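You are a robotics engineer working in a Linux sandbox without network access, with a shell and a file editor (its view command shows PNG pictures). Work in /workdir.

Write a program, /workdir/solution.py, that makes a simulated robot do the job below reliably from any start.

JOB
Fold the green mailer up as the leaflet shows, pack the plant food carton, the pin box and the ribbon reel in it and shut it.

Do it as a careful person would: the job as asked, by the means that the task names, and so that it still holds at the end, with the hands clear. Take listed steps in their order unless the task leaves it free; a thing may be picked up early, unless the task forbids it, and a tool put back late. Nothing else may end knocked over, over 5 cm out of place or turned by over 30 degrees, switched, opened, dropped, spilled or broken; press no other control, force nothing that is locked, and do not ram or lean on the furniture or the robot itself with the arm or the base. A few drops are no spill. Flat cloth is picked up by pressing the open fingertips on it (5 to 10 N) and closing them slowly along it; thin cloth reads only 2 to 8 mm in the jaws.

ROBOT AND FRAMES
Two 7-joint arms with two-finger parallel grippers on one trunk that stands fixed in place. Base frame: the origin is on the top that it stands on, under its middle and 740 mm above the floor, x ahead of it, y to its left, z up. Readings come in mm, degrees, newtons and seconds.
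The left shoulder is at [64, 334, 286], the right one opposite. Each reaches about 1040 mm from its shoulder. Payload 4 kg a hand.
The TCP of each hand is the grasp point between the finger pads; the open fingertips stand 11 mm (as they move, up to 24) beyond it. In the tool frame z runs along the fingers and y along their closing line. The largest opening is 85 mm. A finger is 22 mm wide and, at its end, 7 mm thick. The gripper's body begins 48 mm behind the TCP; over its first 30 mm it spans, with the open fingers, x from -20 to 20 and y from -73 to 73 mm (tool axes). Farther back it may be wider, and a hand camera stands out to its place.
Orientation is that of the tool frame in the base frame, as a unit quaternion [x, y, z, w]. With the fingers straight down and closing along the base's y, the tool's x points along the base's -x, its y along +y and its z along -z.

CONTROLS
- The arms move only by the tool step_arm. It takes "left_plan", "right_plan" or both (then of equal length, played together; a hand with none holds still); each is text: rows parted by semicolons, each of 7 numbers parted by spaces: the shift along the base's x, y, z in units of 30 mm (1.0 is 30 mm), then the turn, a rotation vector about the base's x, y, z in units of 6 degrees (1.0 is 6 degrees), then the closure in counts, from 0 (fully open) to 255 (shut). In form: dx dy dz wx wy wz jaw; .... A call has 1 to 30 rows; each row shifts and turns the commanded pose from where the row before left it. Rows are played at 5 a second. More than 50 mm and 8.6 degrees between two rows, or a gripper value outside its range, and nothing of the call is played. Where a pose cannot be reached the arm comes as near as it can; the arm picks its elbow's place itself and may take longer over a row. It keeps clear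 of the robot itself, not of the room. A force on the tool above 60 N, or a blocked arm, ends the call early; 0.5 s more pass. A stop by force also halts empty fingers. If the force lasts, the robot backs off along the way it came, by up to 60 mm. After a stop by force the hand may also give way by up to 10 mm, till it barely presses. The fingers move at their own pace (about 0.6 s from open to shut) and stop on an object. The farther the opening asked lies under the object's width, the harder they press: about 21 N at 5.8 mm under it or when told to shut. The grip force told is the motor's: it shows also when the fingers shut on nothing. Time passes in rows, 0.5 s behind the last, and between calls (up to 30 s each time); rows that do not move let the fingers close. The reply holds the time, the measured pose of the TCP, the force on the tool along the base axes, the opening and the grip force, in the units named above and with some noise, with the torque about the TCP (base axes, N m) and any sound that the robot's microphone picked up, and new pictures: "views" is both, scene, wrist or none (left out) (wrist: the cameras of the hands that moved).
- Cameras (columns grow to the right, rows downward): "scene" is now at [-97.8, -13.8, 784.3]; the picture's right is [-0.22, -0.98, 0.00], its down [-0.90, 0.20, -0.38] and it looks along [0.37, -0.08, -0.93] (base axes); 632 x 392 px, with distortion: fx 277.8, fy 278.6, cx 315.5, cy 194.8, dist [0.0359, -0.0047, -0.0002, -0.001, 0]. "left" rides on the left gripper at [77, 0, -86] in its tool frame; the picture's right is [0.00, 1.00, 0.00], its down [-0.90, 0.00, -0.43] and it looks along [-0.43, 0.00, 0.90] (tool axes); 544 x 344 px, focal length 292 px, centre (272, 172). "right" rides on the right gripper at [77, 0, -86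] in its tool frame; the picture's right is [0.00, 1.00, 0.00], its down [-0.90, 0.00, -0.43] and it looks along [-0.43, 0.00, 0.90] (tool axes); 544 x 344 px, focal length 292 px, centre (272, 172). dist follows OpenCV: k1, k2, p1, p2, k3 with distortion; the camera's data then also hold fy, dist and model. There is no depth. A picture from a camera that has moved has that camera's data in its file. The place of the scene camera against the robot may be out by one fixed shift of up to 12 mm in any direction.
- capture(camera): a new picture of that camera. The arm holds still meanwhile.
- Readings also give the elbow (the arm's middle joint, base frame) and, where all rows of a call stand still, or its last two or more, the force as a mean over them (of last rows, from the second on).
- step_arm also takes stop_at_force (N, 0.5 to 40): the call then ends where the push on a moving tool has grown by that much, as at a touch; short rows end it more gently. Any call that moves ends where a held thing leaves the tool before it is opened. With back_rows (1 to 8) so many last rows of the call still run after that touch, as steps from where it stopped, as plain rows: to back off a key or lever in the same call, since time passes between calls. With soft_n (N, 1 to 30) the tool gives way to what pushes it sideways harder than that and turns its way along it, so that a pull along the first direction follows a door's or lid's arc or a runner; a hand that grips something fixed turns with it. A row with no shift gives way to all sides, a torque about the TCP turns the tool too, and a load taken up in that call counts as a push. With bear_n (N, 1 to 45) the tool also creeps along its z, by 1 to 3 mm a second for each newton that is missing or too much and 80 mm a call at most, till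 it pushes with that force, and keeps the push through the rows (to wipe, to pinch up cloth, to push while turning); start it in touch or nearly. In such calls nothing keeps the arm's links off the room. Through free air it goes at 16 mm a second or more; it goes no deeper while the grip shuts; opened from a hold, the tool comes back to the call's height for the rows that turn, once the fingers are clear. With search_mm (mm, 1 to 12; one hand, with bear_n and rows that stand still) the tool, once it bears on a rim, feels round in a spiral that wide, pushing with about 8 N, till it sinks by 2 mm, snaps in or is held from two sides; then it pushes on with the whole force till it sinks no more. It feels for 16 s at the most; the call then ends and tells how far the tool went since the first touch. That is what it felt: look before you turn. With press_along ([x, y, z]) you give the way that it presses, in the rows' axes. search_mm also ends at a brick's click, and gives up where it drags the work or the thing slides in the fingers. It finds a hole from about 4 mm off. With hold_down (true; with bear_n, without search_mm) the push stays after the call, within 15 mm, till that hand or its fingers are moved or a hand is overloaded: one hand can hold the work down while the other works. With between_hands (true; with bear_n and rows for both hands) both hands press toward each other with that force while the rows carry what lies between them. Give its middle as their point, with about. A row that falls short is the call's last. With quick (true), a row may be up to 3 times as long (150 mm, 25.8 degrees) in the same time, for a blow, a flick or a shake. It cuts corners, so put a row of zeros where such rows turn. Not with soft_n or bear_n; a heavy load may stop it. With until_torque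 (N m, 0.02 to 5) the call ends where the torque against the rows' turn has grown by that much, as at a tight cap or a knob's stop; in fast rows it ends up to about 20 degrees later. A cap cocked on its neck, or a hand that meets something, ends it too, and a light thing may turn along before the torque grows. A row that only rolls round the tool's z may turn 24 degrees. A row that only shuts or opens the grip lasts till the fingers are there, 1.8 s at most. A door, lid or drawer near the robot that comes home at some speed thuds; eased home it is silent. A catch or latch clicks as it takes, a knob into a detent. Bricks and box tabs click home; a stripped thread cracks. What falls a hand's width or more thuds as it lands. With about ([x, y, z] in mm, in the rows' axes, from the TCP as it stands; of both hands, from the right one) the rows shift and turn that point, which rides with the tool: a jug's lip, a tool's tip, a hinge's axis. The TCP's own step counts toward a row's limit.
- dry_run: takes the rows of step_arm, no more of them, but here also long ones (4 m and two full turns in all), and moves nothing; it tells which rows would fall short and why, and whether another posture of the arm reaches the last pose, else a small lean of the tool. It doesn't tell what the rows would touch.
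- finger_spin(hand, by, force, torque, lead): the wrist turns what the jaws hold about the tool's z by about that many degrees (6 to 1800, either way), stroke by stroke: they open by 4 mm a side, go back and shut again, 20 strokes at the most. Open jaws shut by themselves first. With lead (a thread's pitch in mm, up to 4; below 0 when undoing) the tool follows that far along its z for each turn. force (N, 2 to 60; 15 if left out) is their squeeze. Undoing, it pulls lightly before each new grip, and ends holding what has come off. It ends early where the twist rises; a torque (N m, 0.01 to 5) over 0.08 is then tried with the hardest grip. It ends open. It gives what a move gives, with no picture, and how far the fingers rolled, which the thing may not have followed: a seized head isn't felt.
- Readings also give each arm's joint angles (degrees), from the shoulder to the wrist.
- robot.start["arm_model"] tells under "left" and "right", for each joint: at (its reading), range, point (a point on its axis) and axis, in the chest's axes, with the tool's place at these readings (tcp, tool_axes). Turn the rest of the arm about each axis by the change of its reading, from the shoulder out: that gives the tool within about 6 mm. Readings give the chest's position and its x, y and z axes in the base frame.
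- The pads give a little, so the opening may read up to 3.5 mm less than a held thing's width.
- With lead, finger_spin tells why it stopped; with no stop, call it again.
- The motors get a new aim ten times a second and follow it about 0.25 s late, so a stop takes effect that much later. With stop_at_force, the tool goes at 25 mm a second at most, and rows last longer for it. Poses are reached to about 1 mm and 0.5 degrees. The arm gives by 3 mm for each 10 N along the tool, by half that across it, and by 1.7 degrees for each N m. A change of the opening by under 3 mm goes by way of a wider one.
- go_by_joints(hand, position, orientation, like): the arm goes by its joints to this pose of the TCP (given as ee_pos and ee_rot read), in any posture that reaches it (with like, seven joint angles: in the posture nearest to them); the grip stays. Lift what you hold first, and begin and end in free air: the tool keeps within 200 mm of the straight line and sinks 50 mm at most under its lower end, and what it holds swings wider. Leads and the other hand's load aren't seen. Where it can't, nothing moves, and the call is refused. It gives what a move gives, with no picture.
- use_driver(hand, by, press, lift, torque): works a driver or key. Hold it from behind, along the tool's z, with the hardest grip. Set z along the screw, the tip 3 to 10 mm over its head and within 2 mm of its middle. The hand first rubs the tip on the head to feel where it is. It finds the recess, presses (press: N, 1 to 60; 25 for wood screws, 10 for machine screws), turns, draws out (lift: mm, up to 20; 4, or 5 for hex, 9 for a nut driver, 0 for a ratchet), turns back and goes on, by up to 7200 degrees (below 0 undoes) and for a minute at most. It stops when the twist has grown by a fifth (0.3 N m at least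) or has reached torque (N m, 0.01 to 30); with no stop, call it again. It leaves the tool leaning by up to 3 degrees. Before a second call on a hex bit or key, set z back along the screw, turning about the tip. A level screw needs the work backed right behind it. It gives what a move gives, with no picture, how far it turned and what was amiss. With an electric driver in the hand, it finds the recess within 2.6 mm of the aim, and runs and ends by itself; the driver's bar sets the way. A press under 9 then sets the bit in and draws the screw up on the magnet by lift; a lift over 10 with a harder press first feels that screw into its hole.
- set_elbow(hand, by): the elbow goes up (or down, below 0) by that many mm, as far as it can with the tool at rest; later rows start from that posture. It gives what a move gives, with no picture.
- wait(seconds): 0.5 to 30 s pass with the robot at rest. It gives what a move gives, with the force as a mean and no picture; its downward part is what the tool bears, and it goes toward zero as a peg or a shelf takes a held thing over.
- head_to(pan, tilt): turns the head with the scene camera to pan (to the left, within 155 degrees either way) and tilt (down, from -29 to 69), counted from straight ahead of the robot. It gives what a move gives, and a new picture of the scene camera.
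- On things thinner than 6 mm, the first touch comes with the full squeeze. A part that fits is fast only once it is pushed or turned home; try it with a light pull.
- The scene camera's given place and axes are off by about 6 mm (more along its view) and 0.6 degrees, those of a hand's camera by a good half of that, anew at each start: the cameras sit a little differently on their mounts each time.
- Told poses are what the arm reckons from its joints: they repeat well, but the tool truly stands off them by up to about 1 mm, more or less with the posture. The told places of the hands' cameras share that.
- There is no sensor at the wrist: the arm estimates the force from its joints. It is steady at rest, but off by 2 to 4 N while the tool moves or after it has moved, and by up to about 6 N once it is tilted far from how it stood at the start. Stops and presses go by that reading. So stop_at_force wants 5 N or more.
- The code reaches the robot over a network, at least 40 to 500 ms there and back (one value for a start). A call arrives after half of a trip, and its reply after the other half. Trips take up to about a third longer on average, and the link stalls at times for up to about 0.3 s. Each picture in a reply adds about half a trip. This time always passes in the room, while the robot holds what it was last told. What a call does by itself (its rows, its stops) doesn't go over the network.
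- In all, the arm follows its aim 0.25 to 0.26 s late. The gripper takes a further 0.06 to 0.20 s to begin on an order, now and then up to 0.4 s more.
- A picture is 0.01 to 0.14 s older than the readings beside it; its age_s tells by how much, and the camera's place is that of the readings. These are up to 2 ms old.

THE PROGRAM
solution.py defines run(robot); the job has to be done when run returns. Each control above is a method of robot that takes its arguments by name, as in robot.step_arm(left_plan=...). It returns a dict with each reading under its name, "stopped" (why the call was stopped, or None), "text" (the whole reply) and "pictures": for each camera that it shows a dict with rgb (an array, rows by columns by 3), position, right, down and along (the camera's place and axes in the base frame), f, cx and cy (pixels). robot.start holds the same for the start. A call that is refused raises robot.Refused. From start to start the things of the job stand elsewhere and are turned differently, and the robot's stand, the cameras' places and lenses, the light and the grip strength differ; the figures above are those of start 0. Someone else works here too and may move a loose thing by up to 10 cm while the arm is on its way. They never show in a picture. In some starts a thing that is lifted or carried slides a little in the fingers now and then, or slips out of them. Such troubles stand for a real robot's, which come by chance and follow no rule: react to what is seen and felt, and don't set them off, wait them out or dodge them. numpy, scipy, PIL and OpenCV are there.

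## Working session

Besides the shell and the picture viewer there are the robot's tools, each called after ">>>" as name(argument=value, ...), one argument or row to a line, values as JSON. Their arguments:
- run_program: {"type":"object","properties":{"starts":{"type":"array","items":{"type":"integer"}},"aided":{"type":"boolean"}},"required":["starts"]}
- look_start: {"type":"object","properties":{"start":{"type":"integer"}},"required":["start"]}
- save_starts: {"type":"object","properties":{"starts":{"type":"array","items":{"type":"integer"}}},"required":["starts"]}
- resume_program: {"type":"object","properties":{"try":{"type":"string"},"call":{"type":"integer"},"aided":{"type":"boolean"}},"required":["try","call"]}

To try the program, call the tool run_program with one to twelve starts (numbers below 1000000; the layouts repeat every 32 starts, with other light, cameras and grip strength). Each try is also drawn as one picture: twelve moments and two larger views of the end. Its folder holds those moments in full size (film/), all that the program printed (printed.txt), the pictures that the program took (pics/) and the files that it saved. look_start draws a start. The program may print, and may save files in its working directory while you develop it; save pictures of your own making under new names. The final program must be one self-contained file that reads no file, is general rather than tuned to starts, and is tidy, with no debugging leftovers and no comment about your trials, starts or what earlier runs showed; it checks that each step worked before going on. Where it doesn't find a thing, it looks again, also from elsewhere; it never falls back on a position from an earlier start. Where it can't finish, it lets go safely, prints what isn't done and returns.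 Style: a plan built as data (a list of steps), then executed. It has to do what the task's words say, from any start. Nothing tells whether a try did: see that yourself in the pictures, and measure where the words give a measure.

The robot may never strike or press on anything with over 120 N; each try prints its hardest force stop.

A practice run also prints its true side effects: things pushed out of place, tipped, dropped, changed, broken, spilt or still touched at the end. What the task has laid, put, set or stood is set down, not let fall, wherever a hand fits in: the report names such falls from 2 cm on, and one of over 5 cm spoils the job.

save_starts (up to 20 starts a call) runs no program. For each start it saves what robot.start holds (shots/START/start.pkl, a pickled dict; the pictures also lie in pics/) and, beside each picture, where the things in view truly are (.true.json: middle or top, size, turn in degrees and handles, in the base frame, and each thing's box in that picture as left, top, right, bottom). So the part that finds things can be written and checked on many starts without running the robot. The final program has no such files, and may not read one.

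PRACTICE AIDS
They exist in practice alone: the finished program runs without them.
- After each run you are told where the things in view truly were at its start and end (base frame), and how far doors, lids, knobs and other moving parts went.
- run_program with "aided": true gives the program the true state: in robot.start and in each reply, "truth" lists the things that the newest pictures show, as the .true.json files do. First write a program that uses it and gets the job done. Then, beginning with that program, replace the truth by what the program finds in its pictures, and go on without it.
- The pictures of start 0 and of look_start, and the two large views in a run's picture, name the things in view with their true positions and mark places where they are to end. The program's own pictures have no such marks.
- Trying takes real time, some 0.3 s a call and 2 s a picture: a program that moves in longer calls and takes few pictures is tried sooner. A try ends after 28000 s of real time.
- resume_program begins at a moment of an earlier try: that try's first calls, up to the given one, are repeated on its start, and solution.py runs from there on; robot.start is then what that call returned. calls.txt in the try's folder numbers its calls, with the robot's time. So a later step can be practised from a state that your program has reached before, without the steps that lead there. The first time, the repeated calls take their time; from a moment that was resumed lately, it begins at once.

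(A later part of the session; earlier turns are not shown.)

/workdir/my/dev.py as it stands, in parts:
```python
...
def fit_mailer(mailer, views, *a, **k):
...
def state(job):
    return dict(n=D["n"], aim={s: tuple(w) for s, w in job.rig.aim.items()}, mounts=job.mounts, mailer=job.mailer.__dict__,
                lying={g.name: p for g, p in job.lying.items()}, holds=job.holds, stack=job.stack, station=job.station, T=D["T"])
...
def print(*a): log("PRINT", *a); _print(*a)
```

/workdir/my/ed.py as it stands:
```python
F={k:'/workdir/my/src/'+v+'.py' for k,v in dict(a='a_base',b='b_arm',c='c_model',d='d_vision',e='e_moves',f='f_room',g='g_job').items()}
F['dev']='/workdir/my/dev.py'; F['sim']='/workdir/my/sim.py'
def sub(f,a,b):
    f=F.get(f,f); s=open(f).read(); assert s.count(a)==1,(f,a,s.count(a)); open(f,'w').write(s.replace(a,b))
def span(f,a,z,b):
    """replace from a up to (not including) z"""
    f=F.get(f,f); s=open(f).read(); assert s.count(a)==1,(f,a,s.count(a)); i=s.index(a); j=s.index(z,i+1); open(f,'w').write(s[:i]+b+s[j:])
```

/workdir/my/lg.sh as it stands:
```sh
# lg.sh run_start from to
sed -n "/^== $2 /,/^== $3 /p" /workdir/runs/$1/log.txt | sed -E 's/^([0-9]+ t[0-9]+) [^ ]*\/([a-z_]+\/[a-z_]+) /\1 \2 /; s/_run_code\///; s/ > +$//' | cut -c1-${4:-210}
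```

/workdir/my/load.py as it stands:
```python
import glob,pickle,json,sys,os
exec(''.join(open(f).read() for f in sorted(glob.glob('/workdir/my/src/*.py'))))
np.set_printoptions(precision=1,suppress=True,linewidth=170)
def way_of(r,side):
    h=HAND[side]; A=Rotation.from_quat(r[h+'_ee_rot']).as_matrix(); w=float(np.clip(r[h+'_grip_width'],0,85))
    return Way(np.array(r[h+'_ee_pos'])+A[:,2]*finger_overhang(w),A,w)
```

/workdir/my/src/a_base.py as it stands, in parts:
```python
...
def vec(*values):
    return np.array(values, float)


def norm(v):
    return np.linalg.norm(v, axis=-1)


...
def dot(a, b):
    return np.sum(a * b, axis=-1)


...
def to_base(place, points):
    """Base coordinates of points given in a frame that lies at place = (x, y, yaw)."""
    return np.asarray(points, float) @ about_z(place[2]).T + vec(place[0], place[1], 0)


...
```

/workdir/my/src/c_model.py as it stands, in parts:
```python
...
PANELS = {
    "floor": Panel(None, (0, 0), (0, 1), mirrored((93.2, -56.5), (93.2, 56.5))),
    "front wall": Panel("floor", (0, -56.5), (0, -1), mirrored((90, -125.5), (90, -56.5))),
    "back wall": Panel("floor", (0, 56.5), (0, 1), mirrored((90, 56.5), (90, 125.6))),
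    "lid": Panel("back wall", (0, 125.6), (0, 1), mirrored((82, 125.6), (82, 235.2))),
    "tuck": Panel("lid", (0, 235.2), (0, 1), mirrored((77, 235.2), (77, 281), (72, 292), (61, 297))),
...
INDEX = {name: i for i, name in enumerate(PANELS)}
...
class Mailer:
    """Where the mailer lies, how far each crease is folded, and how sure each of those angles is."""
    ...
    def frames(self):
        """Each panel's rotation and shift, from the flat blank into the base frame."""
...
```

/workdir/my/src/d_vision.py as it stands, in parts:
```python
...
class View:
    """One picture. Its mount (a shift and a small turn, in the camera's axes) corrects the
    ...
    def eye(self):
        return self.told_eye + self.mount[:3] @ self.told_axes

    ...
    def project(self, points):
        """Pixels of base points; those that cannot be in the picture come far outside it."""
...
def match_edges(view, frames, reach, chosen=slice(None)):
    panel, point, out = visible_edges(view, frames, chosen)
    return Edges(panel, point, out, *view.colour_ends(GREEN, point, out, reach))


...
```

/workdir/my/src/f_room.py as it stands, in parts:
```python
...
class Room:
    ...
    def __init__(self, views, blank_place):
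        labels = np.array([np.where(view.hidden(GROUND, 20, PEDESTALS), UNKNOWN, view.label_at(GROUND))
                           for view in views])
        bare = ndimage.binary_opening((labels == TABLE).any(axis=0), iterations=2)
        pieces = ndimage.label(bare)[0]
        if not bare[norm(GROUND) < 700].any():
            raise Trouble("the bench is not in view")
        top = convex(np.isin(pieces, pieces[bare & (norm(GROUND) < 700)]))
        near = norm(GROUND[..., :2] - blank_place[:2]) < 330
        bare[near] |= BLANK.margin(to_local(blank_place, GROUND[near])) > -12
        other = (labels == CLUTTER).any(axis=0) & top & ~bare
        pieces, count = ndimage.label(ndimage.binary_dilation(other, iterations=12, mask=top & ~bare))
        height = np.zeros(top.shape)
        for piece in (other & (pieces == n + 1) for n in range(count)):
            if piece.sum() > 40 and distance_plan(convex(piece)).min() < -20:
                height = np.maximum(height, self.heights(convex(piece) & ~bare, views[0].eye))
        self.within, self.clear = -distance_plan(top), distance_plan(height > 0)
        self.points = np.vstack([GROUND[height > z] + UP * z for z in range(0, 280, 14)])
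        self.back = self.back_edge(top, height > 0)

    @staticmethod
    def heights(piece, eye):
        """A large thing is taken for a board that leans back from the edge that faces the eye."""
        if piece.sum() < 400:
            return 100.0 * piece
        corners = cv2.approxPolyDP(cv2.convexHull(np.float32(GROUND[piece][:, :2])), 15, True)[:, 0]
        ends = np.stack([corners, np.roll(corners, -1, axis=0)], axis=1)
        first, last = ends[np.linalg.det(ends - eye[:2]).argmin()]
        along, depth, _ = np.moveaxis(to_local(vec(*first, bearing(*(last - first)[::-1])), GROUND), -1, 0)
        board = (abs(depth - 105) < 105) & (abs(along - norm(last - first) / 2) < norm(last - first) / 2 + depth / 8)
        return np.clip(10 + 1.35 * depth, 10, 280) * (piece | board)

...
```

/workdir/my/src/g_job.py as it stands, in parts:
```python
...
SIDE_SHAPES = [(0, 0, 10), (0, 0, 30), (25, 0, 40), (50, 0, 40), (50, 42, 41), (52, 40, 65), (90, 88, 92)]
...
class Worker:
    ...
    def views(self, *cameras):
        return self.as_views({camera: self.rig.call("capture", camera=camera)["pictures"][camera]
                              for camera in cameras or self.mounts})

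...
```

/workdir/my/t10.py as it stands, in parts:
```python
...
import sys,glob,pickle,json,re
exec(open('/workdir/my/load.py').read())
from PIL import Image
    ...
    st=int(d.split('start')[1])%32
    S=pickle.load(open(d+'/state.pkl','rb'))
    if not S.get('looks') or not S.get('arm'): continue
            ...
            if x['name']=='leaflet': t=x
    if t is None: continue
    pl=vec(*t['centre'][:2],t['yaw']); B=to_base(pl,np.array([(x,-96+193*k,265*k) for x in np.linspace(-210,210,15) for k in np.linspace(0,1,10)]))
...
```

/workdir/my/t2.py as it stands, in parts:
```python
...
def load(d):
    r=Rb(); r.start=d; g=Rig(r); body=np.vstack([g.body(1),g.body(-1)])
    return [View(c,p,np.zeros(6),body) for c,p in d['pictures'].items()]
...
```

View /tmp/plan.png

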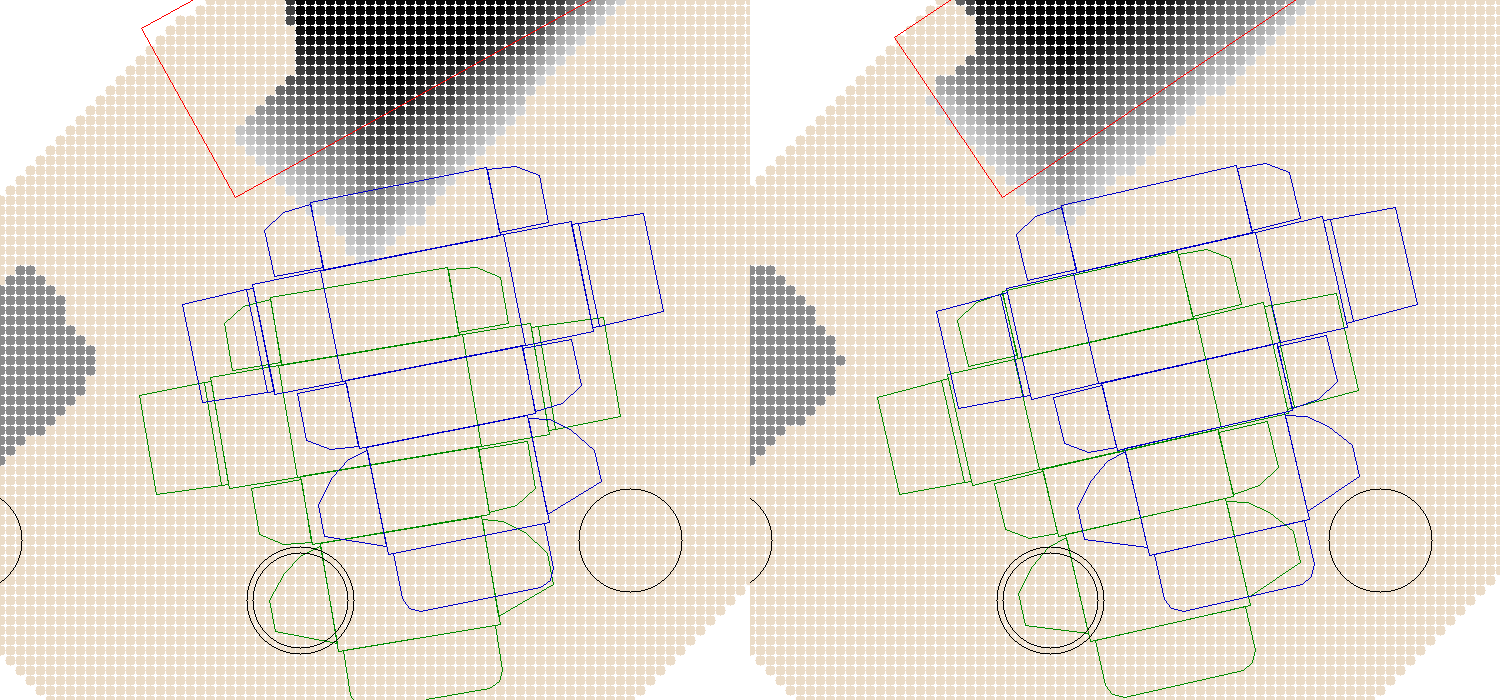

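```bash
cd /workdir && sed -i "s|    S=pickle.load(open(d+'/state.pkl','rb'))|    if not os.path.exists(d+'/state.pkl'): continue\n    S=pickle.load(open(d+'/state.pkl','rb'))|; s|    if t is None: continue|    t=t or pickle.loads(S['states'][max(S['states'])])['T'].get('leaflet')\n    if t is None: continue|" my/t10.py && python3 my/t10.py '0[45]*' | grep -v -E "start(6|26|21|15|14|10|7|4|29|17) "
```

```text
/049_start3 | worst 162 at [210.  97. 265.] [-326. -110.  265.] | worst 145 at [210.  97. 265.] [-326. -110.  265.]
```

View /tmp/plan.png

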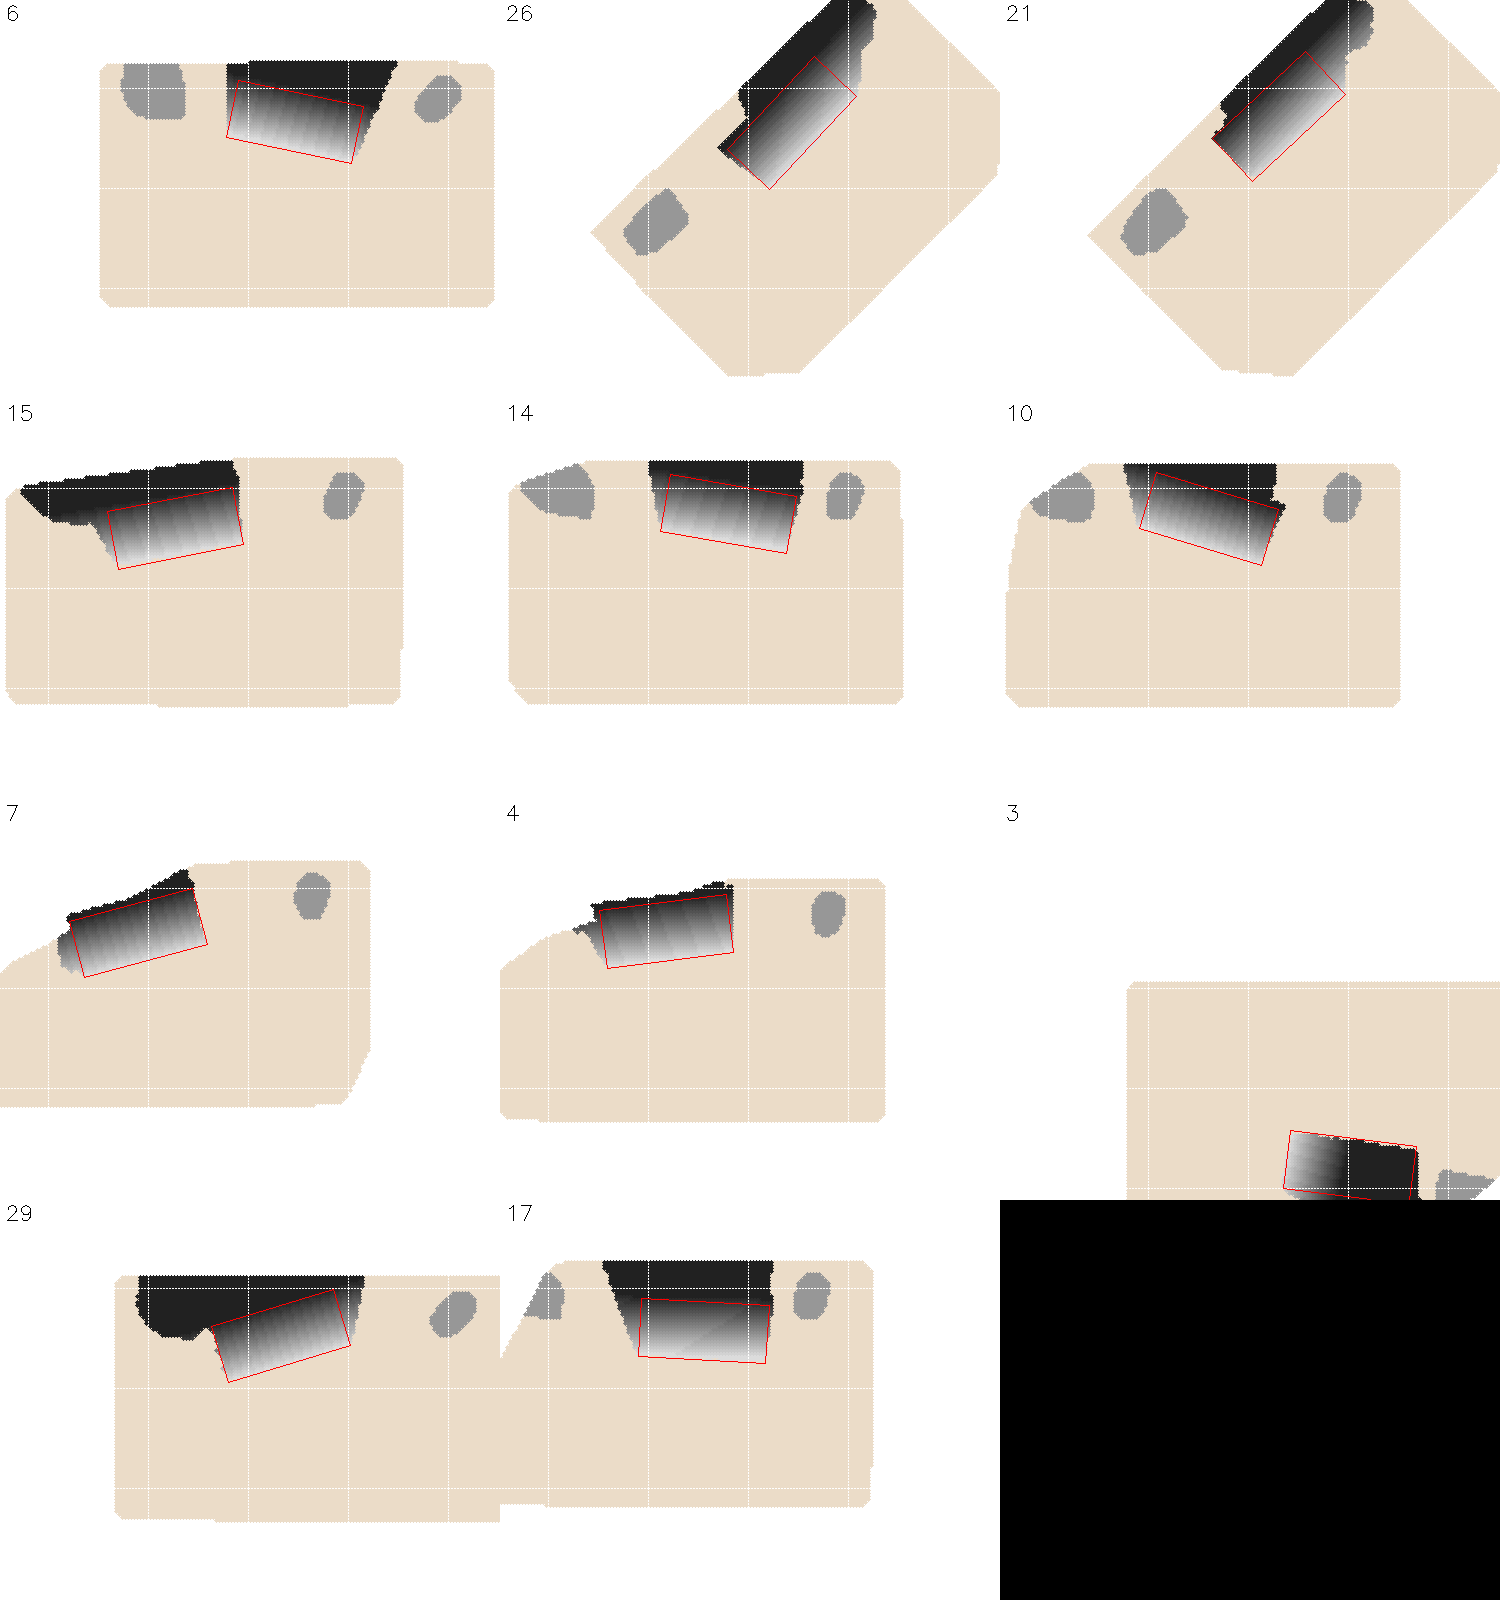

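```bash
cd /workdir && python3 - <<'E'
import sys; sys.path.insert(0,'/workdir/my')
from ed import *
sub('f',"& ~bare, views[0].eye))","& ~bare, blank_place))")
sub('f','''def heights(piece, eye):
        """A large thing is taken for a board that leans back from the edge that faces the eye."""''','''def heights(piece, blank_place):
        """A large thing is taken for a board that leans back from its edge that faces the blank."""''')
sub('f',"ends - eye[:2]","ends - blank_place[:2]")
sub('f',"""        board = (abs(depth - 105) < 105) & (abs(along - norm(last - first) / 2) < norm(last - first) / 2 + depth / 8)
""","""        beyond_ends = np.maximum(-along, along - norm(last - first))
        board = (depth > 0) & (depth < 210) & (beyond_ends < 8 + depth / 8)
""")
E
python3 my/t10.py '0[45]*' | awk '{print $1,$4, $(NF-8), $(NF-7), $(NF-9)}' | tr '\n' ';'
cat > my/t11.py <<'E'
"""replay the last looks (lid check)"""
import sys
exec(open('/workdir/my/load.py').read())
from PIL import Image
def pic(f): p=json.load(open(f[:-3]+'json')); p['rgb']=np.array(Image.open(f).convert('RGB')); return p
def looks(d):
    S=pickle.load(open(d+'/state.pkl','rb')); F=sorted(glob.glob(d+'/pics/*.png')); out=[]; last=None
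    for L in S['looks'][::-1]:
        if L['n']==last: out[-1]=(L,)+out[-1][1:]; continue
        last=L['n']; f,F=F[-len(L['views']):],F[:-len(L['views'])]
        if [x.split('_')[-1][:-4] for x in f]!=[v[0] for v in L['views']]: break
        out.append((L,[View(c,pic(x),m,a) for x,(c,n,m,a) in zip(f,L['views'])],f))
        if L['true'] and L['true'][1][INDEX['lid']]<40: break
    return out[::-1]
def draw(V,m,reach=4):
    ims=[]
    for v in V:
        im=cv2.resize(np.uint8(np.clip(v.rgb,0,255))[...,::-1],None,fx=2,fy=2); e=match_edges(v,m.frames(),reach); P=v.project(e.point)*2+0.5
        for p,f,s in zip(P,e.found,e.shift): cv2.circle(im,tuple(np.int32(np.rint(p)).tolist()),2,(255,255,0) if f else (0,0,255),-1)
        c=np.int32(v.project(to_base(m.place,vec(0,0,40)))*2); h=120 if v.camera=='scene' else 330
        im=cv2.copyMakeBorder(im,400,400,400,400,0)[c[1]+400-h*3//4:c[1]+400+h*3//4,c[0]+400-h:c[0]+400+h]; ims.append(cv2.resize(im,(500,375)))
    return np.hstack(ims)
if __name__=='__main__':
    L,V,f=looks('/workdir/runs/'+sys.argv[1])[1]; m=Mailer(); m.place,m.angles,m.doubt=map(np.copy,L['before']); t=Mailer(); t.place,t.angles=L['true']
    print({n:(round(m[n]),round(t[n])) for n in PANELS}); a=draw(V,m); cv2.imwrite('/tmp/s.png',np.vstack([a,draw(V,t)]))
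E
python3 my/t11.py 050_start9
```

```text
/050_start6 21 worst 18 |;050_start26 10 worst 13 |;050_start21 22 worst 22 |;050_start15 21 worst 21 |;050_start14 19 19 at worst;050_start10 13 13 at worst;/049_start7 248 worst 15 |;/049_start6 21 worst 18 |;/049_start4 14 worst 14 |;/049_start3 17 worst 18 |;049_start29 16 worst 16 |;049_start26 11 worst 16 |;049_start21 22 worst 12 |;049_start17 22 worst 22 |;{'floor': (0, 0), 'front wall': (84, 84), 'back wall': (87, 84), 'lid': (77, 96), 'tuck': (86, 82), 'left front ear': (90, 90), 'left back ear': (90, 89), 'left outer wall': (90, 90), 'left wall top': (91, 88), 'left inner wall': (95, 92), 'left wing': (97, 98), 'right front ear': (90, 91), 'right back ear': (90, 91), 'right outer wall': (93, 90), 'right wall top': (89, 88), 'right inner wall': (93, 91), 'right wing': (100, 98)}
```

View /tmp/s.png

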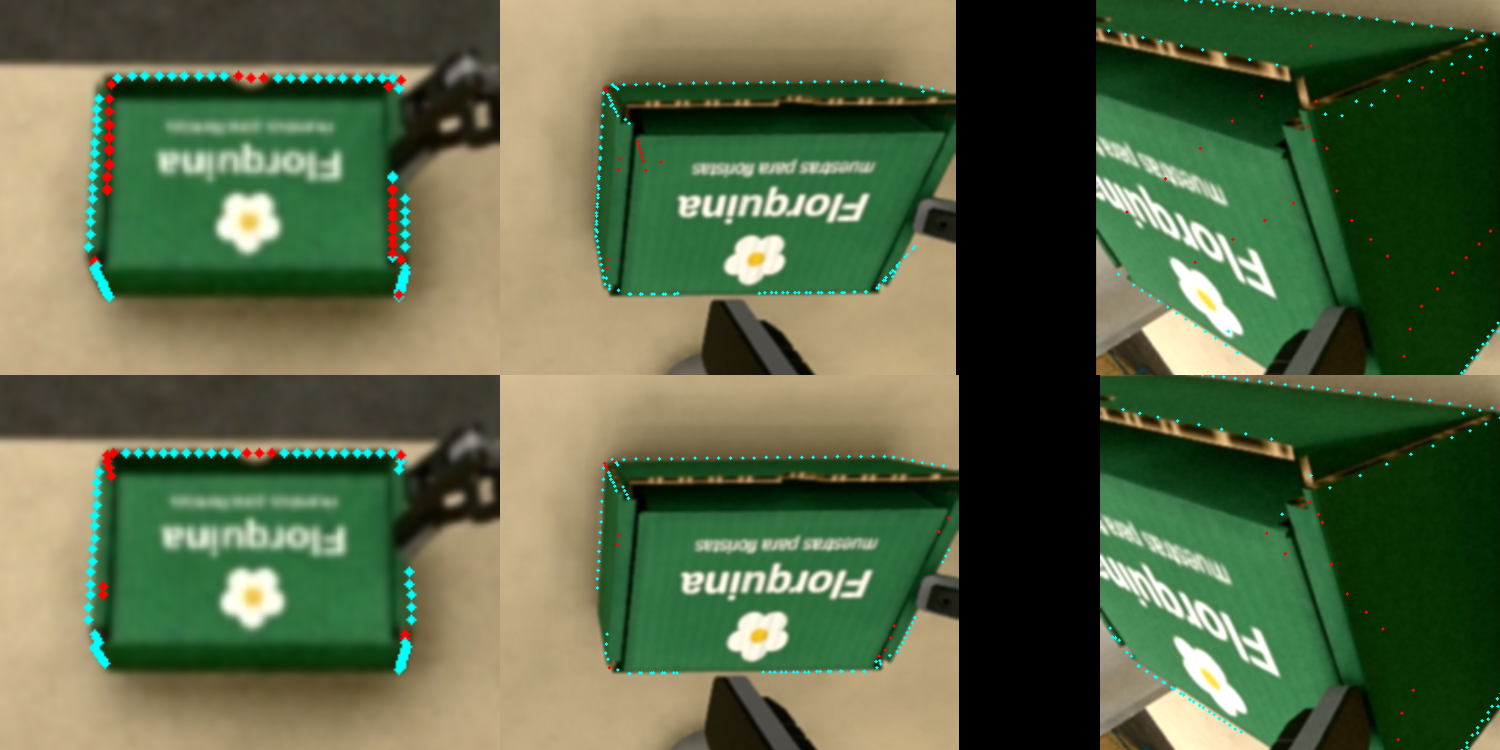

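```bash
cd /workdir && head -12 runs/050_start9/calls.txt | cut -c1-150; python3 - <<'E'
import pickle
S=pickle.load(open('/workdir/runs/050_start9/state.pkl','rb'))
for n,r in S['arm'][:10]: print(n,len(r),r.get('clock'),[k for k in r if 'left' not in k and 'right' not in k])
print([ (v[0],v[1]) for v in S['looks'][0]['views']])
E
cat my/build.py
```

```text
1 1.2 s head_to
2 8.8 s step_arm
3 10.0 s head_to
4 10.4 s capture
5 10.7 s capture
6 13.2 s head_to
7 13.5 s capture
8 13.8 s capture
9 22.7 s dry_run
10 30.0 s step_arm
11 32.8 s step_arm
12 33.0 s capture
1 21 1.2 ['stopped', 'clock', 'chest position', 'chest axes', 'head pan, tilt']
2 23 8.8 ['stopped', 'clock', 'chest position', 'chest axes', 'head pan, tilt']
3 21 10.0 ['stopped', 'clock', 'chest position', 'chest axes', 'head pan, tilt']
4 2 None ['stopped', 'taken']
5 2 None ['stopped', 'taken']
6 21 13.2 ['stopped', 'clock', 'chest position', 'chest axes', 'head pan, tilt']
7 2 None ['stopped', 'taken']
8 2 None ['stopped', 'taken']
10 22 30.0 ['stopped', 'clock', 'chest position', 'chest axes', 'head pan, tilt']
11 22 32.8 ['stopped', 'clock', 'chest position', 'chest axes', 'head pan, tilt']
[('scene', 3), ('left', 4), ('right', 5)]
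"""build.py final | dev|truth [LAST|+n] [run:step ...] [x=file]"""
import sys,glob,pickle,zlib,base64
src=''.join(open(f).read() for f in sorted(glob.glob('/workdir/my/src/*.py')))
if sys.argv[1] in('dev','truth'):
    last=sys.argv[2] if len(sys.argv)>2 else '99'; res={}; extra=''
    for a in sys.argv[3:]:
        if a.startswith('x='): extra+=open('/workdir/'+a[2:]).read(); continue
        r,k=a.split(':'); d=pickle.load(open(f'/workdir/runs/{r}/state.pkl','rb')); s=pickle.loads(d['states'][int(k)])
        t=[float(l.split()[1]) for l in open(f'/workdir/runs/{r}/calls.txt') if l.split()[0]==str(s['n'])][0]
        res[t]=base64.b85encode(zlib.compress(pickle.dumps((int(k),s,d['common'])))).decode(); print('resume',r,'at call',s['n'],'t',t)
    src+=f'\nTRUTH={sys.argv[1]=="truth"}\nLAST={last!r}\nRES={res!r}\n'+open('/workdir/my/dev.py').read()+extra
open('/workdir/solution.py','w').write(src); print(len(src.splitlines()),'lines')
```

```bash
cd /workdir && cat > my/replay.py <<'E'
"""exec after load.py: looks(run_dir) -> [(step, L, views)], picture files by call"""
from PIL import Image
def pic(f): p=json.load(open(f[:-3]+'json')); p['rgb']=np.array(Image.open(f).convert('RGB')); return p
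def files(d):
    N=[int(l.split()[0]) for l in open(d+'/calls.txt') if l.split()[-1] in('capture','head_to')]
    return dict(zip(N,[f for f in sorted(glob.glob(d+'/pics/*.png')) if '/000_' not in f]))
def looks(d,steps=range(99)):
    S=pickle.load(open(d+'/state.pkl','rb')); F=files(d); last=None; starts={k:pickle.loads(v)['n'] for k,v in S['states'].items()}
    for L in S['looks']:
        if L['n']==last: continue
        last=L['n']; step=max(k for k,n in starts.items() if n<last)
        if step in steps:
            m=Mailer(); m.place,m.angles,m.doubt=map(np.copy,L['before']); t=Mailer()
            if L['true']: t.place,t.angles=L['true']
            yield step,last,m,t,[View(c,pic(F[n]),mo,a) for c,n,mo,a in L['views']]
def draw(V,m,reach=4):
    ims=[]
    for v in V:
        im=cv2.resize(np.uint8(np.clip(v.rgb,0,255))[...,::-1],None,fx=2,fy=2); e=match_edges(v,m.frames(),reach); P=v.project(e.point)*2+0.5
        for p,f,s in zip(P,e.found,e.shift): cv2.circle(im,tuple(np.int32(np.rint(p)).tolist()),2,(255,255,0) if f else (0,0,255),-1)
        if v.camera=='scene': c=np.int32(v.project(to_base(m.place,vec(0,30,40)))*2)+400; im=cv2.copyMakeBorder(im,400,400,400,400,0)[c[1]-140:c[1]+140,c[0]-220:c[0]+220]
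        ims.append(cv2.resize(im,(544,344),interpolation=cv2.INTER_AREA))
    return np.hstack(ims)
E
cat > my/t11.py <<'E'
"""old against new choose_angles on logged looks"""
exec(open('/workdir/my/load.py').read()); exec(open('/workdir/my/replay.py').read())
def choose_all(mailer, views, names, options):
    creases = [INDEX[name] for name in names]
    def support(angles):
        mailer.angles[creases] = angles
        matches = [match_edges(view, mailer.frames(), 4) for view in views]
        return sum(dot(edges.found * np.exp(-(edges.shift / 4) ** 2) - 0.3, np.minimum(edges.scale, 1)) for edges in matches)
    mailer.angles[creases] = max(options, key=support); mailer.doubt[creases] = 5.0
for d in sorted(glob.glob('/workdir/runs/'+sys.argv[1])):
    for step,n,m,t,V in looks(d,range(3,99)):
        names=[k for k in PANELS if m.doubt[INDEX[k]]==5.0]; shut=180-m['back wall']
        if not names: continue
        if len(names)==1: opts=list(range({8:55,12:40}.get(step,-16),125,7))
        elif names[0]=='front wall': opts=list(itertools.product(range(58, 95, 9), range(-10, 115, 12)))
        elif 'outer' in names[0]: names=names[-3:]; opts=SIDE_SHAPES
        elif t['lid']<50: opts=list(itertools.product(range(-12, 13, 6), range(0, 80, 10)))
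        else: opts=[(shut - ajar, 86) for ajar in (0, *range(16, 100, 7))]+ [(shut, x) for x in range(30, 70, 12)]
        R=[]
        for f in (choose_angles,choose_all):
            k=deepcopy(m); f(k,V,names,opts); fit_mailer(k,V); R.append(vec(*(k[x] for x in names)))
        T=vec(*(t[x] for x in names))
        if max(abs(r-T).max() for r in R)>7: print(d[-11:],step,n,names[0],'true',T.round(),'old',R[0].round(),'new',R[1].round(),flush=True)
E
export OMP_NUM_THREADS=1; (timeout 560 python3 my/t11.py '049*' > /tmp/a.txt 2>&1 & timeout 560 python3 my/t11.py '050*' > /tmp/b.txt 2>&1; wait); cat /tmp/a.txt /tmp/b.txt
```

```text
Traceback (most recent call last):
  File "/workdir/my/t11.py", line 21, in <module>
    k=deepcopy(m); f(k,V,names,opts); fit_mailer(k,V); R.append(vec(*(k[x] for x in names)))
                   ~^^^^^^^^^^^^^^^^
  File "<string>", line 727, in choose_angles
  File "<string>", line 722, in support
ValueError: shape mismatch: value array of shape (2,) could not be broadcast to indexing result of shape (3,)
/050_start0 12 174 back wall true [85.] old [71.] new [71.]
/050_start0 13 208 left outer wall true [90. 93. 86.] old [90. 89. 93.] new [90. 89. 93.]
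050_start10 6 120 right back ear true [91.] old [124.] new [124.]
050_start12 12 172 back wall true [83.] old [71.] new [89.]
050_start12 12 202 back wall true [87.] old [71.] new [71.]
050_start12 13 239 left outer wall true [90. 93. 86.] old [90. 89. 93.] new [90. 89. 93.]
050_start12 23 440 lid true [96. 83.] old [79. 86.] new [87. 95.]
050_start12 23 449 lid true [96. 83.] old [82. 86.] new [87. 94.]
050_start12 23 456 lid true [96. 83.] old [79. 86.] new [87. 95.]
050_start12 23 463 lid true [96. 83.] old [78. 86.] new [87. 95.]
050_start14 6 144 right back ear true [91.] old [124.] new [124.]
050_start14 10 188 left back ear true [91.] old [124.] new [124.]
050_start14 12 216 back wall true [85.] old [67.] new [75.]
050_start14 13 252 left outer wall true [90. 93. 86.] old [91. 91. 95.] new [91. 91. 95.]
050_start14 15 285 right outer wall true [90. 80. 99.] old [92. 89. 93.] new [92. 89. 93.]
050_start15 12 213 back wall true [83.] old [70.] new [70.]
050_start19 6 86 right back ear true [90.] old [124.] new [95.]
050_start19 12 158 back wall true [86.] old [69.] new [76.]
/050_start2 10 155 left back ear true [91.] old [124.] new [124.]
/050_start2 12 183 back wall true [84.] old [68.] new [108.]
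050_start21 12 189 back wall true [84.] old [69.] new [82.]
050_start21 13 229 left outer wall true [90. 94. 85.] old [90. 90. 94.] new [90. 90. 94.]
050_start26 13 276 left outer wall true [90. 93. 86.] old [89. 91. 95.] new [89. 91. 95.]
/050_start5 10 148 left back ear true [91.] old [124.] new [124.]
/050_start5 12 176 back wall true [85.] old [121.] new [86.]
/050_start5 13 237 left outer wall true [90. 94. 86.] old [89. 89. 93.] new [89. 89. 93.]
/050_start5 23 437 lid true [96. 83.] old [82. 84.] new [86. 85.]
/050_start5 23 446 lid true [96. 83.] old [81. 84.] new [86. 85.]
/050_start5 23 455 lid true [96. 83.] old [81. 84.] new [86. 86.]
/050_start5 23 464 lid true [96. 83.] old [81. 84.] new [86. 84.]
/050_start6 12 212 back wall true [85.] old [70.] new [70.]
/050_start6 12 242 back wall true [88.] old [75.] new [86.]
/050_start6 23 501 lid true [96. 82.] old [80. 85.] new [88. 94.]
/050_start6 23 508 lid true [96. 82.] old [80. 85.] new [88. 94.]
/050_start6 23 515 lid true [96. 82.] old [80. 85.] new [88. 95.]
/050_start6 23 522 lid true [96. 82.] old [82. 85.] new [88. 93.]
/050_start9 6 112 right back ear true [91.] old [124.] new [124.]
/050_start9 12 186 back wall true [84.] old [68.] new [84.]
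/050_start9 23 420 lid true [96. 82.] old [79. 85.] new [88. 89.]
/050_start9 23 429 lid true [96. 82.] old [81. 85.] new [81. 85.]
/050_start9 23 438 lid true [96. 82.] old [80. 85.] new [80. 85.]
/050_start9 23 447 lid true [96. 82.] old [80. 85.] new [80. 85.]
```

```bash
cd /workdir && sh my/lg.sh 050_start12 12 14 215 | grep -v " J " | cut -c1-215; for s in 0 2 5 6 9 14 15 19 21 26; do echo $s $(sh my/lg.sh 050_start$s 12 13 | grep -o 'BW=[0-9/]*' | tr '\n' ' '); done
```

```text
== 12 fold the back wall up (call 161, cpu 13)
162 t339 travel/fly | r (-23,0,112) F(0,0,-1) w50
163 t344 keep_hold/take_hold | r (-23,0,18) F(-1,0,-1) w50
164 t345 keep_hold/take_hold | r (-23,0,4) F(-2,3,17) w52
165 t347 keep_hold/press | r (-23,0,4) F(-1,4,29) w54
166 t348 keep_hold/press | r (-23,0,4) F(-3,4,35) w55
167 t350 travel/fly | l (90,142,94) F(0,-1,1) w0 | (r F(-3,4,35))
168 t353 raise_back_wall | l (91,132,19) F(0,6,1) w0 | (r F(-2,4,35))
169 t357 raise_back_wall | l (89,47,71) F(-1,0,11) w0 | (r F(-1,2,33)) >  @gre=311,-137,2,89,0 LBE=94 BW=83  
  FIT 0.98 (309,-138,89) err[-2.2, -1.4, -0.2] LBE=91/94
173 t362 raise_back_wall | (l F(-1,0,11)) | r (-90,2,90) F(1,0,0) w30
174 t366 raise_back_wall/take_hold | (l F(-1,0,10)) | r (-90,26,10) F(-1,0,-1) w30
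175 t379 raise_back_wall/take_hold | (l F(-1,0,10)) | r (-90,26,5) F(0,0,2) w3 >  RBE=89  
176 t381 raise_back_wall | l (189,21,137) F(-1,1,1) w0 >  LBE=88  
177 t382 raise_back_wall/press | r (-90,26,5) F(2,1,16) w3 >  BW=75  
178 t383 raise_back_wall/press | r (-90,26,5) F(0,2,28) w3
179 t385 travel/fly | l (134,-46,216) F(0,0,0) w85 | (r F(0,2,28))
  FIT 0.91 (310,-138,89) err[-0.8, -0.8, 0.0] RBE=92/89
183 t390 keep_hold/let_go | r (-91,3,90) F(0,0,-2) w30 >  BW=39  
184 t393 travel/fly | r (-134,-44,214) F(-1,0,-1) w85
  FIT 0.82 (310,-138,89) err[-0.7, -0.6, 0.0] BW=61/39 L=-5/-0 RBE=91/89
188 t398 travel/fly | r (-24,0,113) F(0,2,-1) w50
190 t405 keep_hold/take_hold | r (-24,0,18) F(0,1,-1) w50
191 t406 keep_hold/take_hold | r (-23,0,4) F(-1,3,16) w52
192 t408 keep_hold/press | r (-23,0,4) F(-2,4,27) w53
193 t409 keep_hold/press | r (-23,0,4) F(-1,5,35) w55
  FIT 0.93 (309,-138,89) err[-2.1, -0.7, -0.3] RBE=92/89
197 t413 travel/fly | l (90,113,142) F(1,0,3) w0 | (r F(-2,5,35))
198 t415 raise_back_wall | l (91,103,60) F(1,3,6) w0 | (r F(-2,5,35))
199 t420 raise_back_wall | l (89,46,70) F(-1,1,9) w0 | (r F(-2,5,35)) >  LBE=93 BW=87  
  FIT 0.98 (309,-138,89) err[-2.0, -0.7, -0.2] LBE=89/93 RBE=92/89
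203 t425 raise_back_wall | (l F(-1,2,10)) | r (-89,1,90) F(0,-1,-1) w30
204 t430 raise_back_wall/take_hold | (l F(-1,1,10)) | r (-90,26,9) F(1,0,-1) w30
205 t437 raise_back_wall/take_hold | (l F(-2,1,10)) | r (-90,25,5) F(0,0,4) w3
206 t440 raise_back_wall | l (191,17,136) F(-2,0,1) w0
207 t441 raise_back_wall/press | r (-90,25,5) F(0,1,16) w3
208 t442 raise_back_wall/press | r (-90,25,5) F(-1,3,31) w3
209 t444 travel/fly | l (134,-46,215) F(1,1,1) w85 | (r F(-1,3,30)) >  LBE=91  
  FIT 0.92 (311,-138,89) err[-0.3, -0.7, -0.0] 
== 13 roll the first side wall in (call 212, cpu 15)
213 t448 travel/fly | l (246,8,104) F(-2,0,1) w0 | (r F(-1,3,29))
215 t455 fold_side | l (95,8,83) F(-2,-1,4) w76 | (r F(0,3,28)) >  LWT=10 LIW=58 LOW=88  
216 t456 fold_side | l (69,9,70) F(1,1,3) w59 | (r F(-1,3,30)) >  LWT=14 LIW=75 LOW=90  
217 t458 fold_side | l (69,8,47) F(-3,1,2) w57 | (r F(-1,3,30)) >  LIW=105 LWT=12  
218 t460 fold_side | l (87,8,25) F(-5,1,6) w16 | (r F(-1,3,30)) >  [90.4 43.8 127.2 tabX 77.7 z 8.3]  
219 t462 fold_side | l (90,8,25) F(-5,0,0) w11 (11.2 g9) | (r F(-1,4,29)) >  [90.4 53.6 123.4 tabX 84.0 z 6.7]  
220 t463 fold_side/pinch_lightly | l (90,8,25) F(-3,1,0) w10 (10.0 g6) | (r F(-1,3,29)) >  [90.4 57.5 121.1 tabX 85.6 z 6.2]  
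221 t466 fold_side | l (91,6,12) F(1,2,2) w10 (9.6 g6) >  [89.6 84.2 96.1 tabX 86.6 z 3.3] stopped in row 11 (left hand): the held thing left the tool; the commanded pose is now the measured one {'heard': 'click, cl
222 t468 fold_side/after_stop | l (91,6,12) F(1,2,4) w10 (9.6 g6) | r (-90,27,5) F(-1,1,3) w3 >  [89.6 85.8 94.6 tabX 86.7 z 3.1] stopped in row 2 (left hand): the held thing left the tool; the commanded pose is now
223 t469 after_stop/after_stop | l (90,6,12) F(0,0,3) w10 (9.6 g5) | r (-91,27,5) F(-1,0,3) w3 >  [89.6 85.8 94.6 tabX 86.7 z 3.1] stopped in row 1 (left hand): the held thing left the tool; the commanded pose is no
224 t470 after_stop/after_stop | l (90,6,11) F(7,4,32) w9 (9.2 g5) | r (-91,27,5) F(-4,2,32) w3 >  [89.9 86.0 94.3 tabX 86.6 z 3.0]  
225 t474 fold_side | l (90,-21,100) F(-2,0,1) w30 | (r F(-4,2,32)) >  [89.6 85.1 94.3 tabX 85.5 z 3.2]  
226 t476 travel/fly | l (135,-44,215) F(0,0,0) w85 | (r F(-4,2,32)) >  [89.6 85.1 94.3 tabX 85.5 z 3.2]  
  FIT 0.90 (310,-138,89) err[-2.1, -0.5, 0.3] LWT=91/85 RBE=92/89
230 t480 travel/fly | l (87,-19,103) F(-3,-2,1) w0 | (r F(-3,2,32)) >  [89.6 85.0 94.3 tabX 85.4 z 3.2]  
231 t482 fold_side/seat_sides | l (87,-21,75) F(-2,2,16) w0 | (r F(-3,2,32)) >  [90.4 85.0 94.3 tabX 85.4 z 3.1]  
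232 t483 seat_sides/press | l (87,-20,74) F(1,3,24) w0 | (r F(-3,2,32)) >  [90.4 92.8 87.5 tabX 86.6 z 2.1]  
233 t484 seat_sides/press | l (86,-20,74) F(4,4,33) w0 | (r F(-3,2,31)) >  [90.4 94.0 86.3 tabX 86.6 z 2.0]  
234 t486 seat_sides/press | l (86,-20,74) F(5,5,39) w0 | (r F(-3,2,31)) >  [90.4 94.1 86.3 tabX 86.7 z 2.0]  
235 t487 fold_side/seat_sides | l (88,-20,103) F(-2,1,1) w0 | (r F(-4,2,32)) >  [89.6 93.1 86.3 tabX 85.5 z 2.2]  
236 t489 travel/fly | l (136,-45,215) F(-1,1,0) w85 | (r F(-4,2,32)) >  [89.6 93.1 86.3 tabX 85.5 z 2.2]  
  FIT 0.89 (310,-138,89) err[-2.0, -1.3, 0.3] LWT=89/93 LIW=93/86 RBE=92/89
== 14 slide the box to the middle (call 239, cpu 16)
0 BW=85
2 BW=84
5 BW=85
6 BW=85 BW=40 BW=88
9 BW=84 BW=86
14 BW=85
15 BW=83
19 BW=85
21 BW=84
26 BW=85
```

```bash
cd /workdir && for s in 5 15; do sh my/lg.sh 050_start$s 13 14 300 | grep -v " J " | sed -e 's/stopped in row/STOP/; s/(left hand): the held.*measured one//; s/after_stop/as/g' | sed -n '6,22p' | cut -c1-170; done; for s in 0 2 5 6 9 12 14 15 19 21 26; do for k in 13 15; do echo $s $k stops $(sh my/lg.sh 050_start$s $k $((k+1)) 400| grep -c 'stopped in') $(sh my/lg.sh 050_start$s $k $((k+1)) 400| grep -o -E '\([0-9.]+ g[0-9]+\)|click' | head -7| tr '\n' ' '); done; done; sh my/lg.sh 050_start6 12 13 170 | sed -n '9,18p'
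```

```text
192 t394 fold_side | l (87,7,23) F(-5,-1,3) w14 | (r F(1,0,31)) >  [90.4 47.9 125.0 tabX 79.6 z 7.6]  
193 t396 fold_side | l (89,8,25) F(-3,-2,0) w10 (10.0 g7) | (r F(1,1,30)) >  [90.4 57.0 121.8 tabX 85.9 z 6.3]  
194 t398 fold_side | l (91,6,12) F(1,0,2) w10 (9.5 g4) >  [89.6 85.9 94.4 tabX 86.6 z 3.0] STOP 10  {'heard': 'click, click'}
195 t400 fold_side/as | l (90,6,12) F(0,-1,2) w10 (9.5 g4) | r (-90,26,5) F(0,-1,3) w3 >  [89.7 85.9 94.5 tabX 86.7 z 3.0] STOP 3  
196 t401 as/as | l (90,6,11) F(1,-1,3) w10 (9.5 g4) | r (-90,26,5) F(2,2,4) w3 >  [89.7 86.7 93.7 tabX 86.7 z 2.9] STOP 1  
197 t403 as/as | l (90,6,11) F(1,-2,3) w10 (9.5 g4) | r (-90,26,5) F(2,-1,3) w3 >  [89.7 87.4 93.0 tabX 86.7 z 2.9] STOP 1  
198 t404 as/as | l (90,5,11) F(1,-1,4) w10 (9.5 g4) | r (-90,26,5) F(1,2,3) w3 >  [89.7 87.4 93.0 tabX 86.7 z 2.9] STOP 1  
199 t405 as/as | l (89,5,11) F(1,-1,5) w10 (9.5 g5) | r (-90,25,5) F(1,2,5) w3 >  [89.7 87.7 92.7 tabX 86.7 z 2.8] STOP 1  
200 t407 as/as | l (89,5,11) F(1,-1,5) w10 (9.5 g4) | r (-90,26,5) F(1,0,3) w3 >  [89.7 88.2 92.2 tabX 86.7 z 2.8] STOP 1  
201 t408 as/as | l (90,5,11) F(0,-1,5) w10 (9.5 g5) | r (-90,25,5) F(3,2,6) w3 >  [89.6 88.5 91.9 tabX 86.7 z 2.7] STOP 1  
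202 t410 as/as | l (90,5,11) F(0,-1,5) w10 (9.5 g4) | r (-90,25,5) F(1,1,3) w3 >  [89.6 88.7 91.7 tabX 86.7 z 2.7] STOP 1  
PRINT roll the first side wall in: STOP 1 
203 t414 recover | l (90,-53,129) F(-2,1,1) w20
204 t416 travel/fly | l (136,-45,214) F(0,-2,0) w85
  FIT 0.61 (311,-135,90) err[-0.4, 1.8, 0.8] LBE=124/90 LOW=1/90 LWT=-0/88 LIW=26/92
  FIT 0.35 (310,-164,90) err[-0.8, -26.7, 0.6] BW=81/85 L=-3/-0 LBE=124/90 LOW=1/90 LWT=-0/88 LIW=26/92
208 t419 keep_hold/press | r (-92,26,5) F(0,0,18) w3
229 t498 fold_side | l (90,7,23) F(4,0,5) w11 (11.2 g18) | (r F(1,2,31)) >  [90.5 51.9 125.0 tabX 84.0 z 6.8]  
230 t500 fold_side | l (90,8,25) F(2,1,1) w11 (10.8 g10) | (r F(-1,2,31)) >  [90.4 54.6 123.0 tabX 84.6 z 6.6]  
231 t503 fold_side | l (91,5,12) F(2,0,3) w10 (9.6 g5) >  [89.6 85.9 94.4 tabX 86.6 z 3.0] STOP 10  {'heard': 'click, click'}
232 t504 fold_side/as | l (91,5,12) F(3,1,4) w10 (9.6 g5) | r (-89,26,5) F(-2,4,4) w3 >  [89.8 85.9 94.5 tabX 86.7 z 3.0] STOP 3  
233 t506 as/as | l (91,6,11) F(3,0,4) w10 (9.6 g5) | r (-89,26,5) F(0,3,4) w3 >  [89.6 87.6 92.8 tabX 86.7 z 2.8] STOP 1  
234 t507 as/as | l (90,6,11) F(3,2,4) w10 (9.6 g5) | r (-89,26,5) F(0,2,5) w3 >  [89.8 87.6 92.8 tabX 86.7 z 2.8] STOP 1  
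235 t508 as/as | l (90,6,11) F(2,2,4) w10 (9.6 g5) | r (-89,26,6) F(0,3,4) w3 >  [89.8 87.8 92.6 tabX 86.7 z 2.8] STOP 1  
236 t510 as/as | l (90,5,11) F(4,2,7) w10 (9.6 g5) | r (-89,26,6) F(-1,3,6) w3 >  [89.7 88.0 92.3 tabX 86.6 z 2.8] STOP 1  
237 t511 as/as | l (90,5,11) F(3,1,4) w10 (9.6 g5) | r (-90,26,5) F(0,2,3) w3 >  [89.7 88.1 92.3 tabX 86.7 z 2.8] STOP 1  
238 t513 as/as | l (90,5,11) F(3,0,5) w10 (9.6 g5) | r (-90,26,6) F(0,2,5) w3 >  [89.7 88.5 91.9 tabX 86.7 z 2.7] STOP 1  
239 t514 as/as | l (90,6,11) F(2,1,4) w10 (9.6 g5) | r (-89,26,6) F(1,2,4) w3 >  [89.9 88.6 91.8 tabX 86.7 z 2.7] STOP 1  
PRINT roll the first side wall in: STOP 1 
240 t518 recover | l (90,-53,128) F(2,1,1) w20
241 t520 travel/fly | l (136,-44,215) F(1,1,2) w85
  FIT 0.62 (309,-137,89) err[-2.8, 0.7, 0.3] LOW=1/90 LWT=-0/88 LIW=27/92
  FIT 0.33 (309,-159,89) err[-3.2, -21.3, 0.5] BW=80/84 LOW=1/90 LWT=-0/88 LIW=27/92
245 t523 keep_hold/press | r (-90,26,6) F(-1,3,15) w3
0 13 stops 1 (10.1 g8) (12.9 g0) click click (10.4 g7)
0 15 stops 2 (9.5 g21) (10.4 g7) (9.5 g6) click click (9.5 g21) (9.5 g5)
2 13 stops 9 (10.5 g10) (9.9 g6) click click (9.9 g6) (9.9 g6) (9.9 g6)
2 15 stops 0 (9.6 g27) (9.9 g7) (9.6 g6) click click
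5 13 stops 16 (10.0 g7) (9.5 g4) click click (9.5 g4) (9.5 g4) (9.5 g4)
5 15 stops 7 (9.5 g19) (10.5 g8) (9.5 g4) click click (9.5 g20) (9.5 g4)
6 13 stops 10 (11.5 g8) (10.5 g6) (9.7 g5) click click (9.7 g4) (9.7 g4)
6 15 stops 7 (9.7 g24) (11.5 g8) (10.5 g6) (9.7 g5) click click (9.7 g24)
9 13 stops 6 (11.2 g23) (9.6 g5) (9.6 g6) click click (9.6 g5) (9.6 g6)
9 15 stops 0 (9.6 g34) (9.2 g14) (9.2 g11) (9.2 g10) (10.8 g3) (10.4 g3) click
12 13 stops 3 (11.2 g9) (10.0 g6) (9.6 g6) click click (9.6 g6) (9.6 g5)
12 15 stops 5 (9.6 g26) (11.5 g9) (9.6 g11) (9.6 g10) (10.0 g6) (9.6 g6) click
14 13 stops 3 (10.7 g9) (9.6 g6) click click (9.6 g6) (9.6 g6) (9.3 g6)
14 15 stops 0 (9.6 g31) (9.9 g9) (9.6 g19) click click
15 13 stops 10 (11.2 g18) (10.8 g10) (9.6 g5) click click (9.6 g5) (9.6 g5)
15 15 stops 1 (9.6 g27) (9.6 g12) (10.4 g6) (9.6 g4) click click (9.6 g28)
19 13 stops 0 (9.6 g6) (9.3 g8) click click
19 15 stops 1 (9.6 g39) (9.3 g39) (10.5 g11) (11.2 g7) (10.5 g6) (9.9 g4) (9.6 g38)
21 13 stops 5 (10.1 g6) (9.7 g6) click click (9.7 g6) (9.7 g6) (9.7 g6)
21 15 stops 1 (9.7 g30) (10.1 g10) (9.7 g5) click click (9.7 g30) (9.7 g6)
26 13 stops 12 (10.0 g10) (9.2 g17) (11.5 g6) (9.2 g30) (11.2 g4) (11.2 g3) (10.0 g2)
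26 15 stops 1 (9.6 g32) (11.5 g11) (9.6 g30) (10.0 g7) (9.2 g7) click click
209 t454 raise_back_wall | l (89,46,71) F(-1,2,9) w0 | (r F(-2,2,32)) >  @gre=311,-137,2,89,0 LBE=95 BW=85  
  FIT 0.96 (310,-138,89) err[-0.6, -1.4, -0.1] LBE=90/95
213 t458 raise_back_wall | (l F(-2,2,8)) | r (-90,0,89) F(1,-1,0) w30
214 t462 raise_back_wall/take_hold | (l F(-2,2,8)) | r (-90,26,9) F(0,-1,1) w30
215 t475 raise_back_wall/take_hold | (l F(-2,1,8)) | r (-90,25,5) F(0,-2,4) w4
216 t477 raise_back_wall | l (191,21,137) F(-1,0,0) w0 >  @gre=313,-138,2,88,0 BW=40 LBE=90  
217 t478 raise_back_wall/press | r (-90,25,5) F(-1,1,18) w0
218 t479 raise_back_wall/press | r (-89,25,4) F(-1,2,29) w0
219 t481 travel/fly | l (135,-46,216) F(-3,1,-2) w85 | (r F(-2,2,30))
220 see  RBE=89
```

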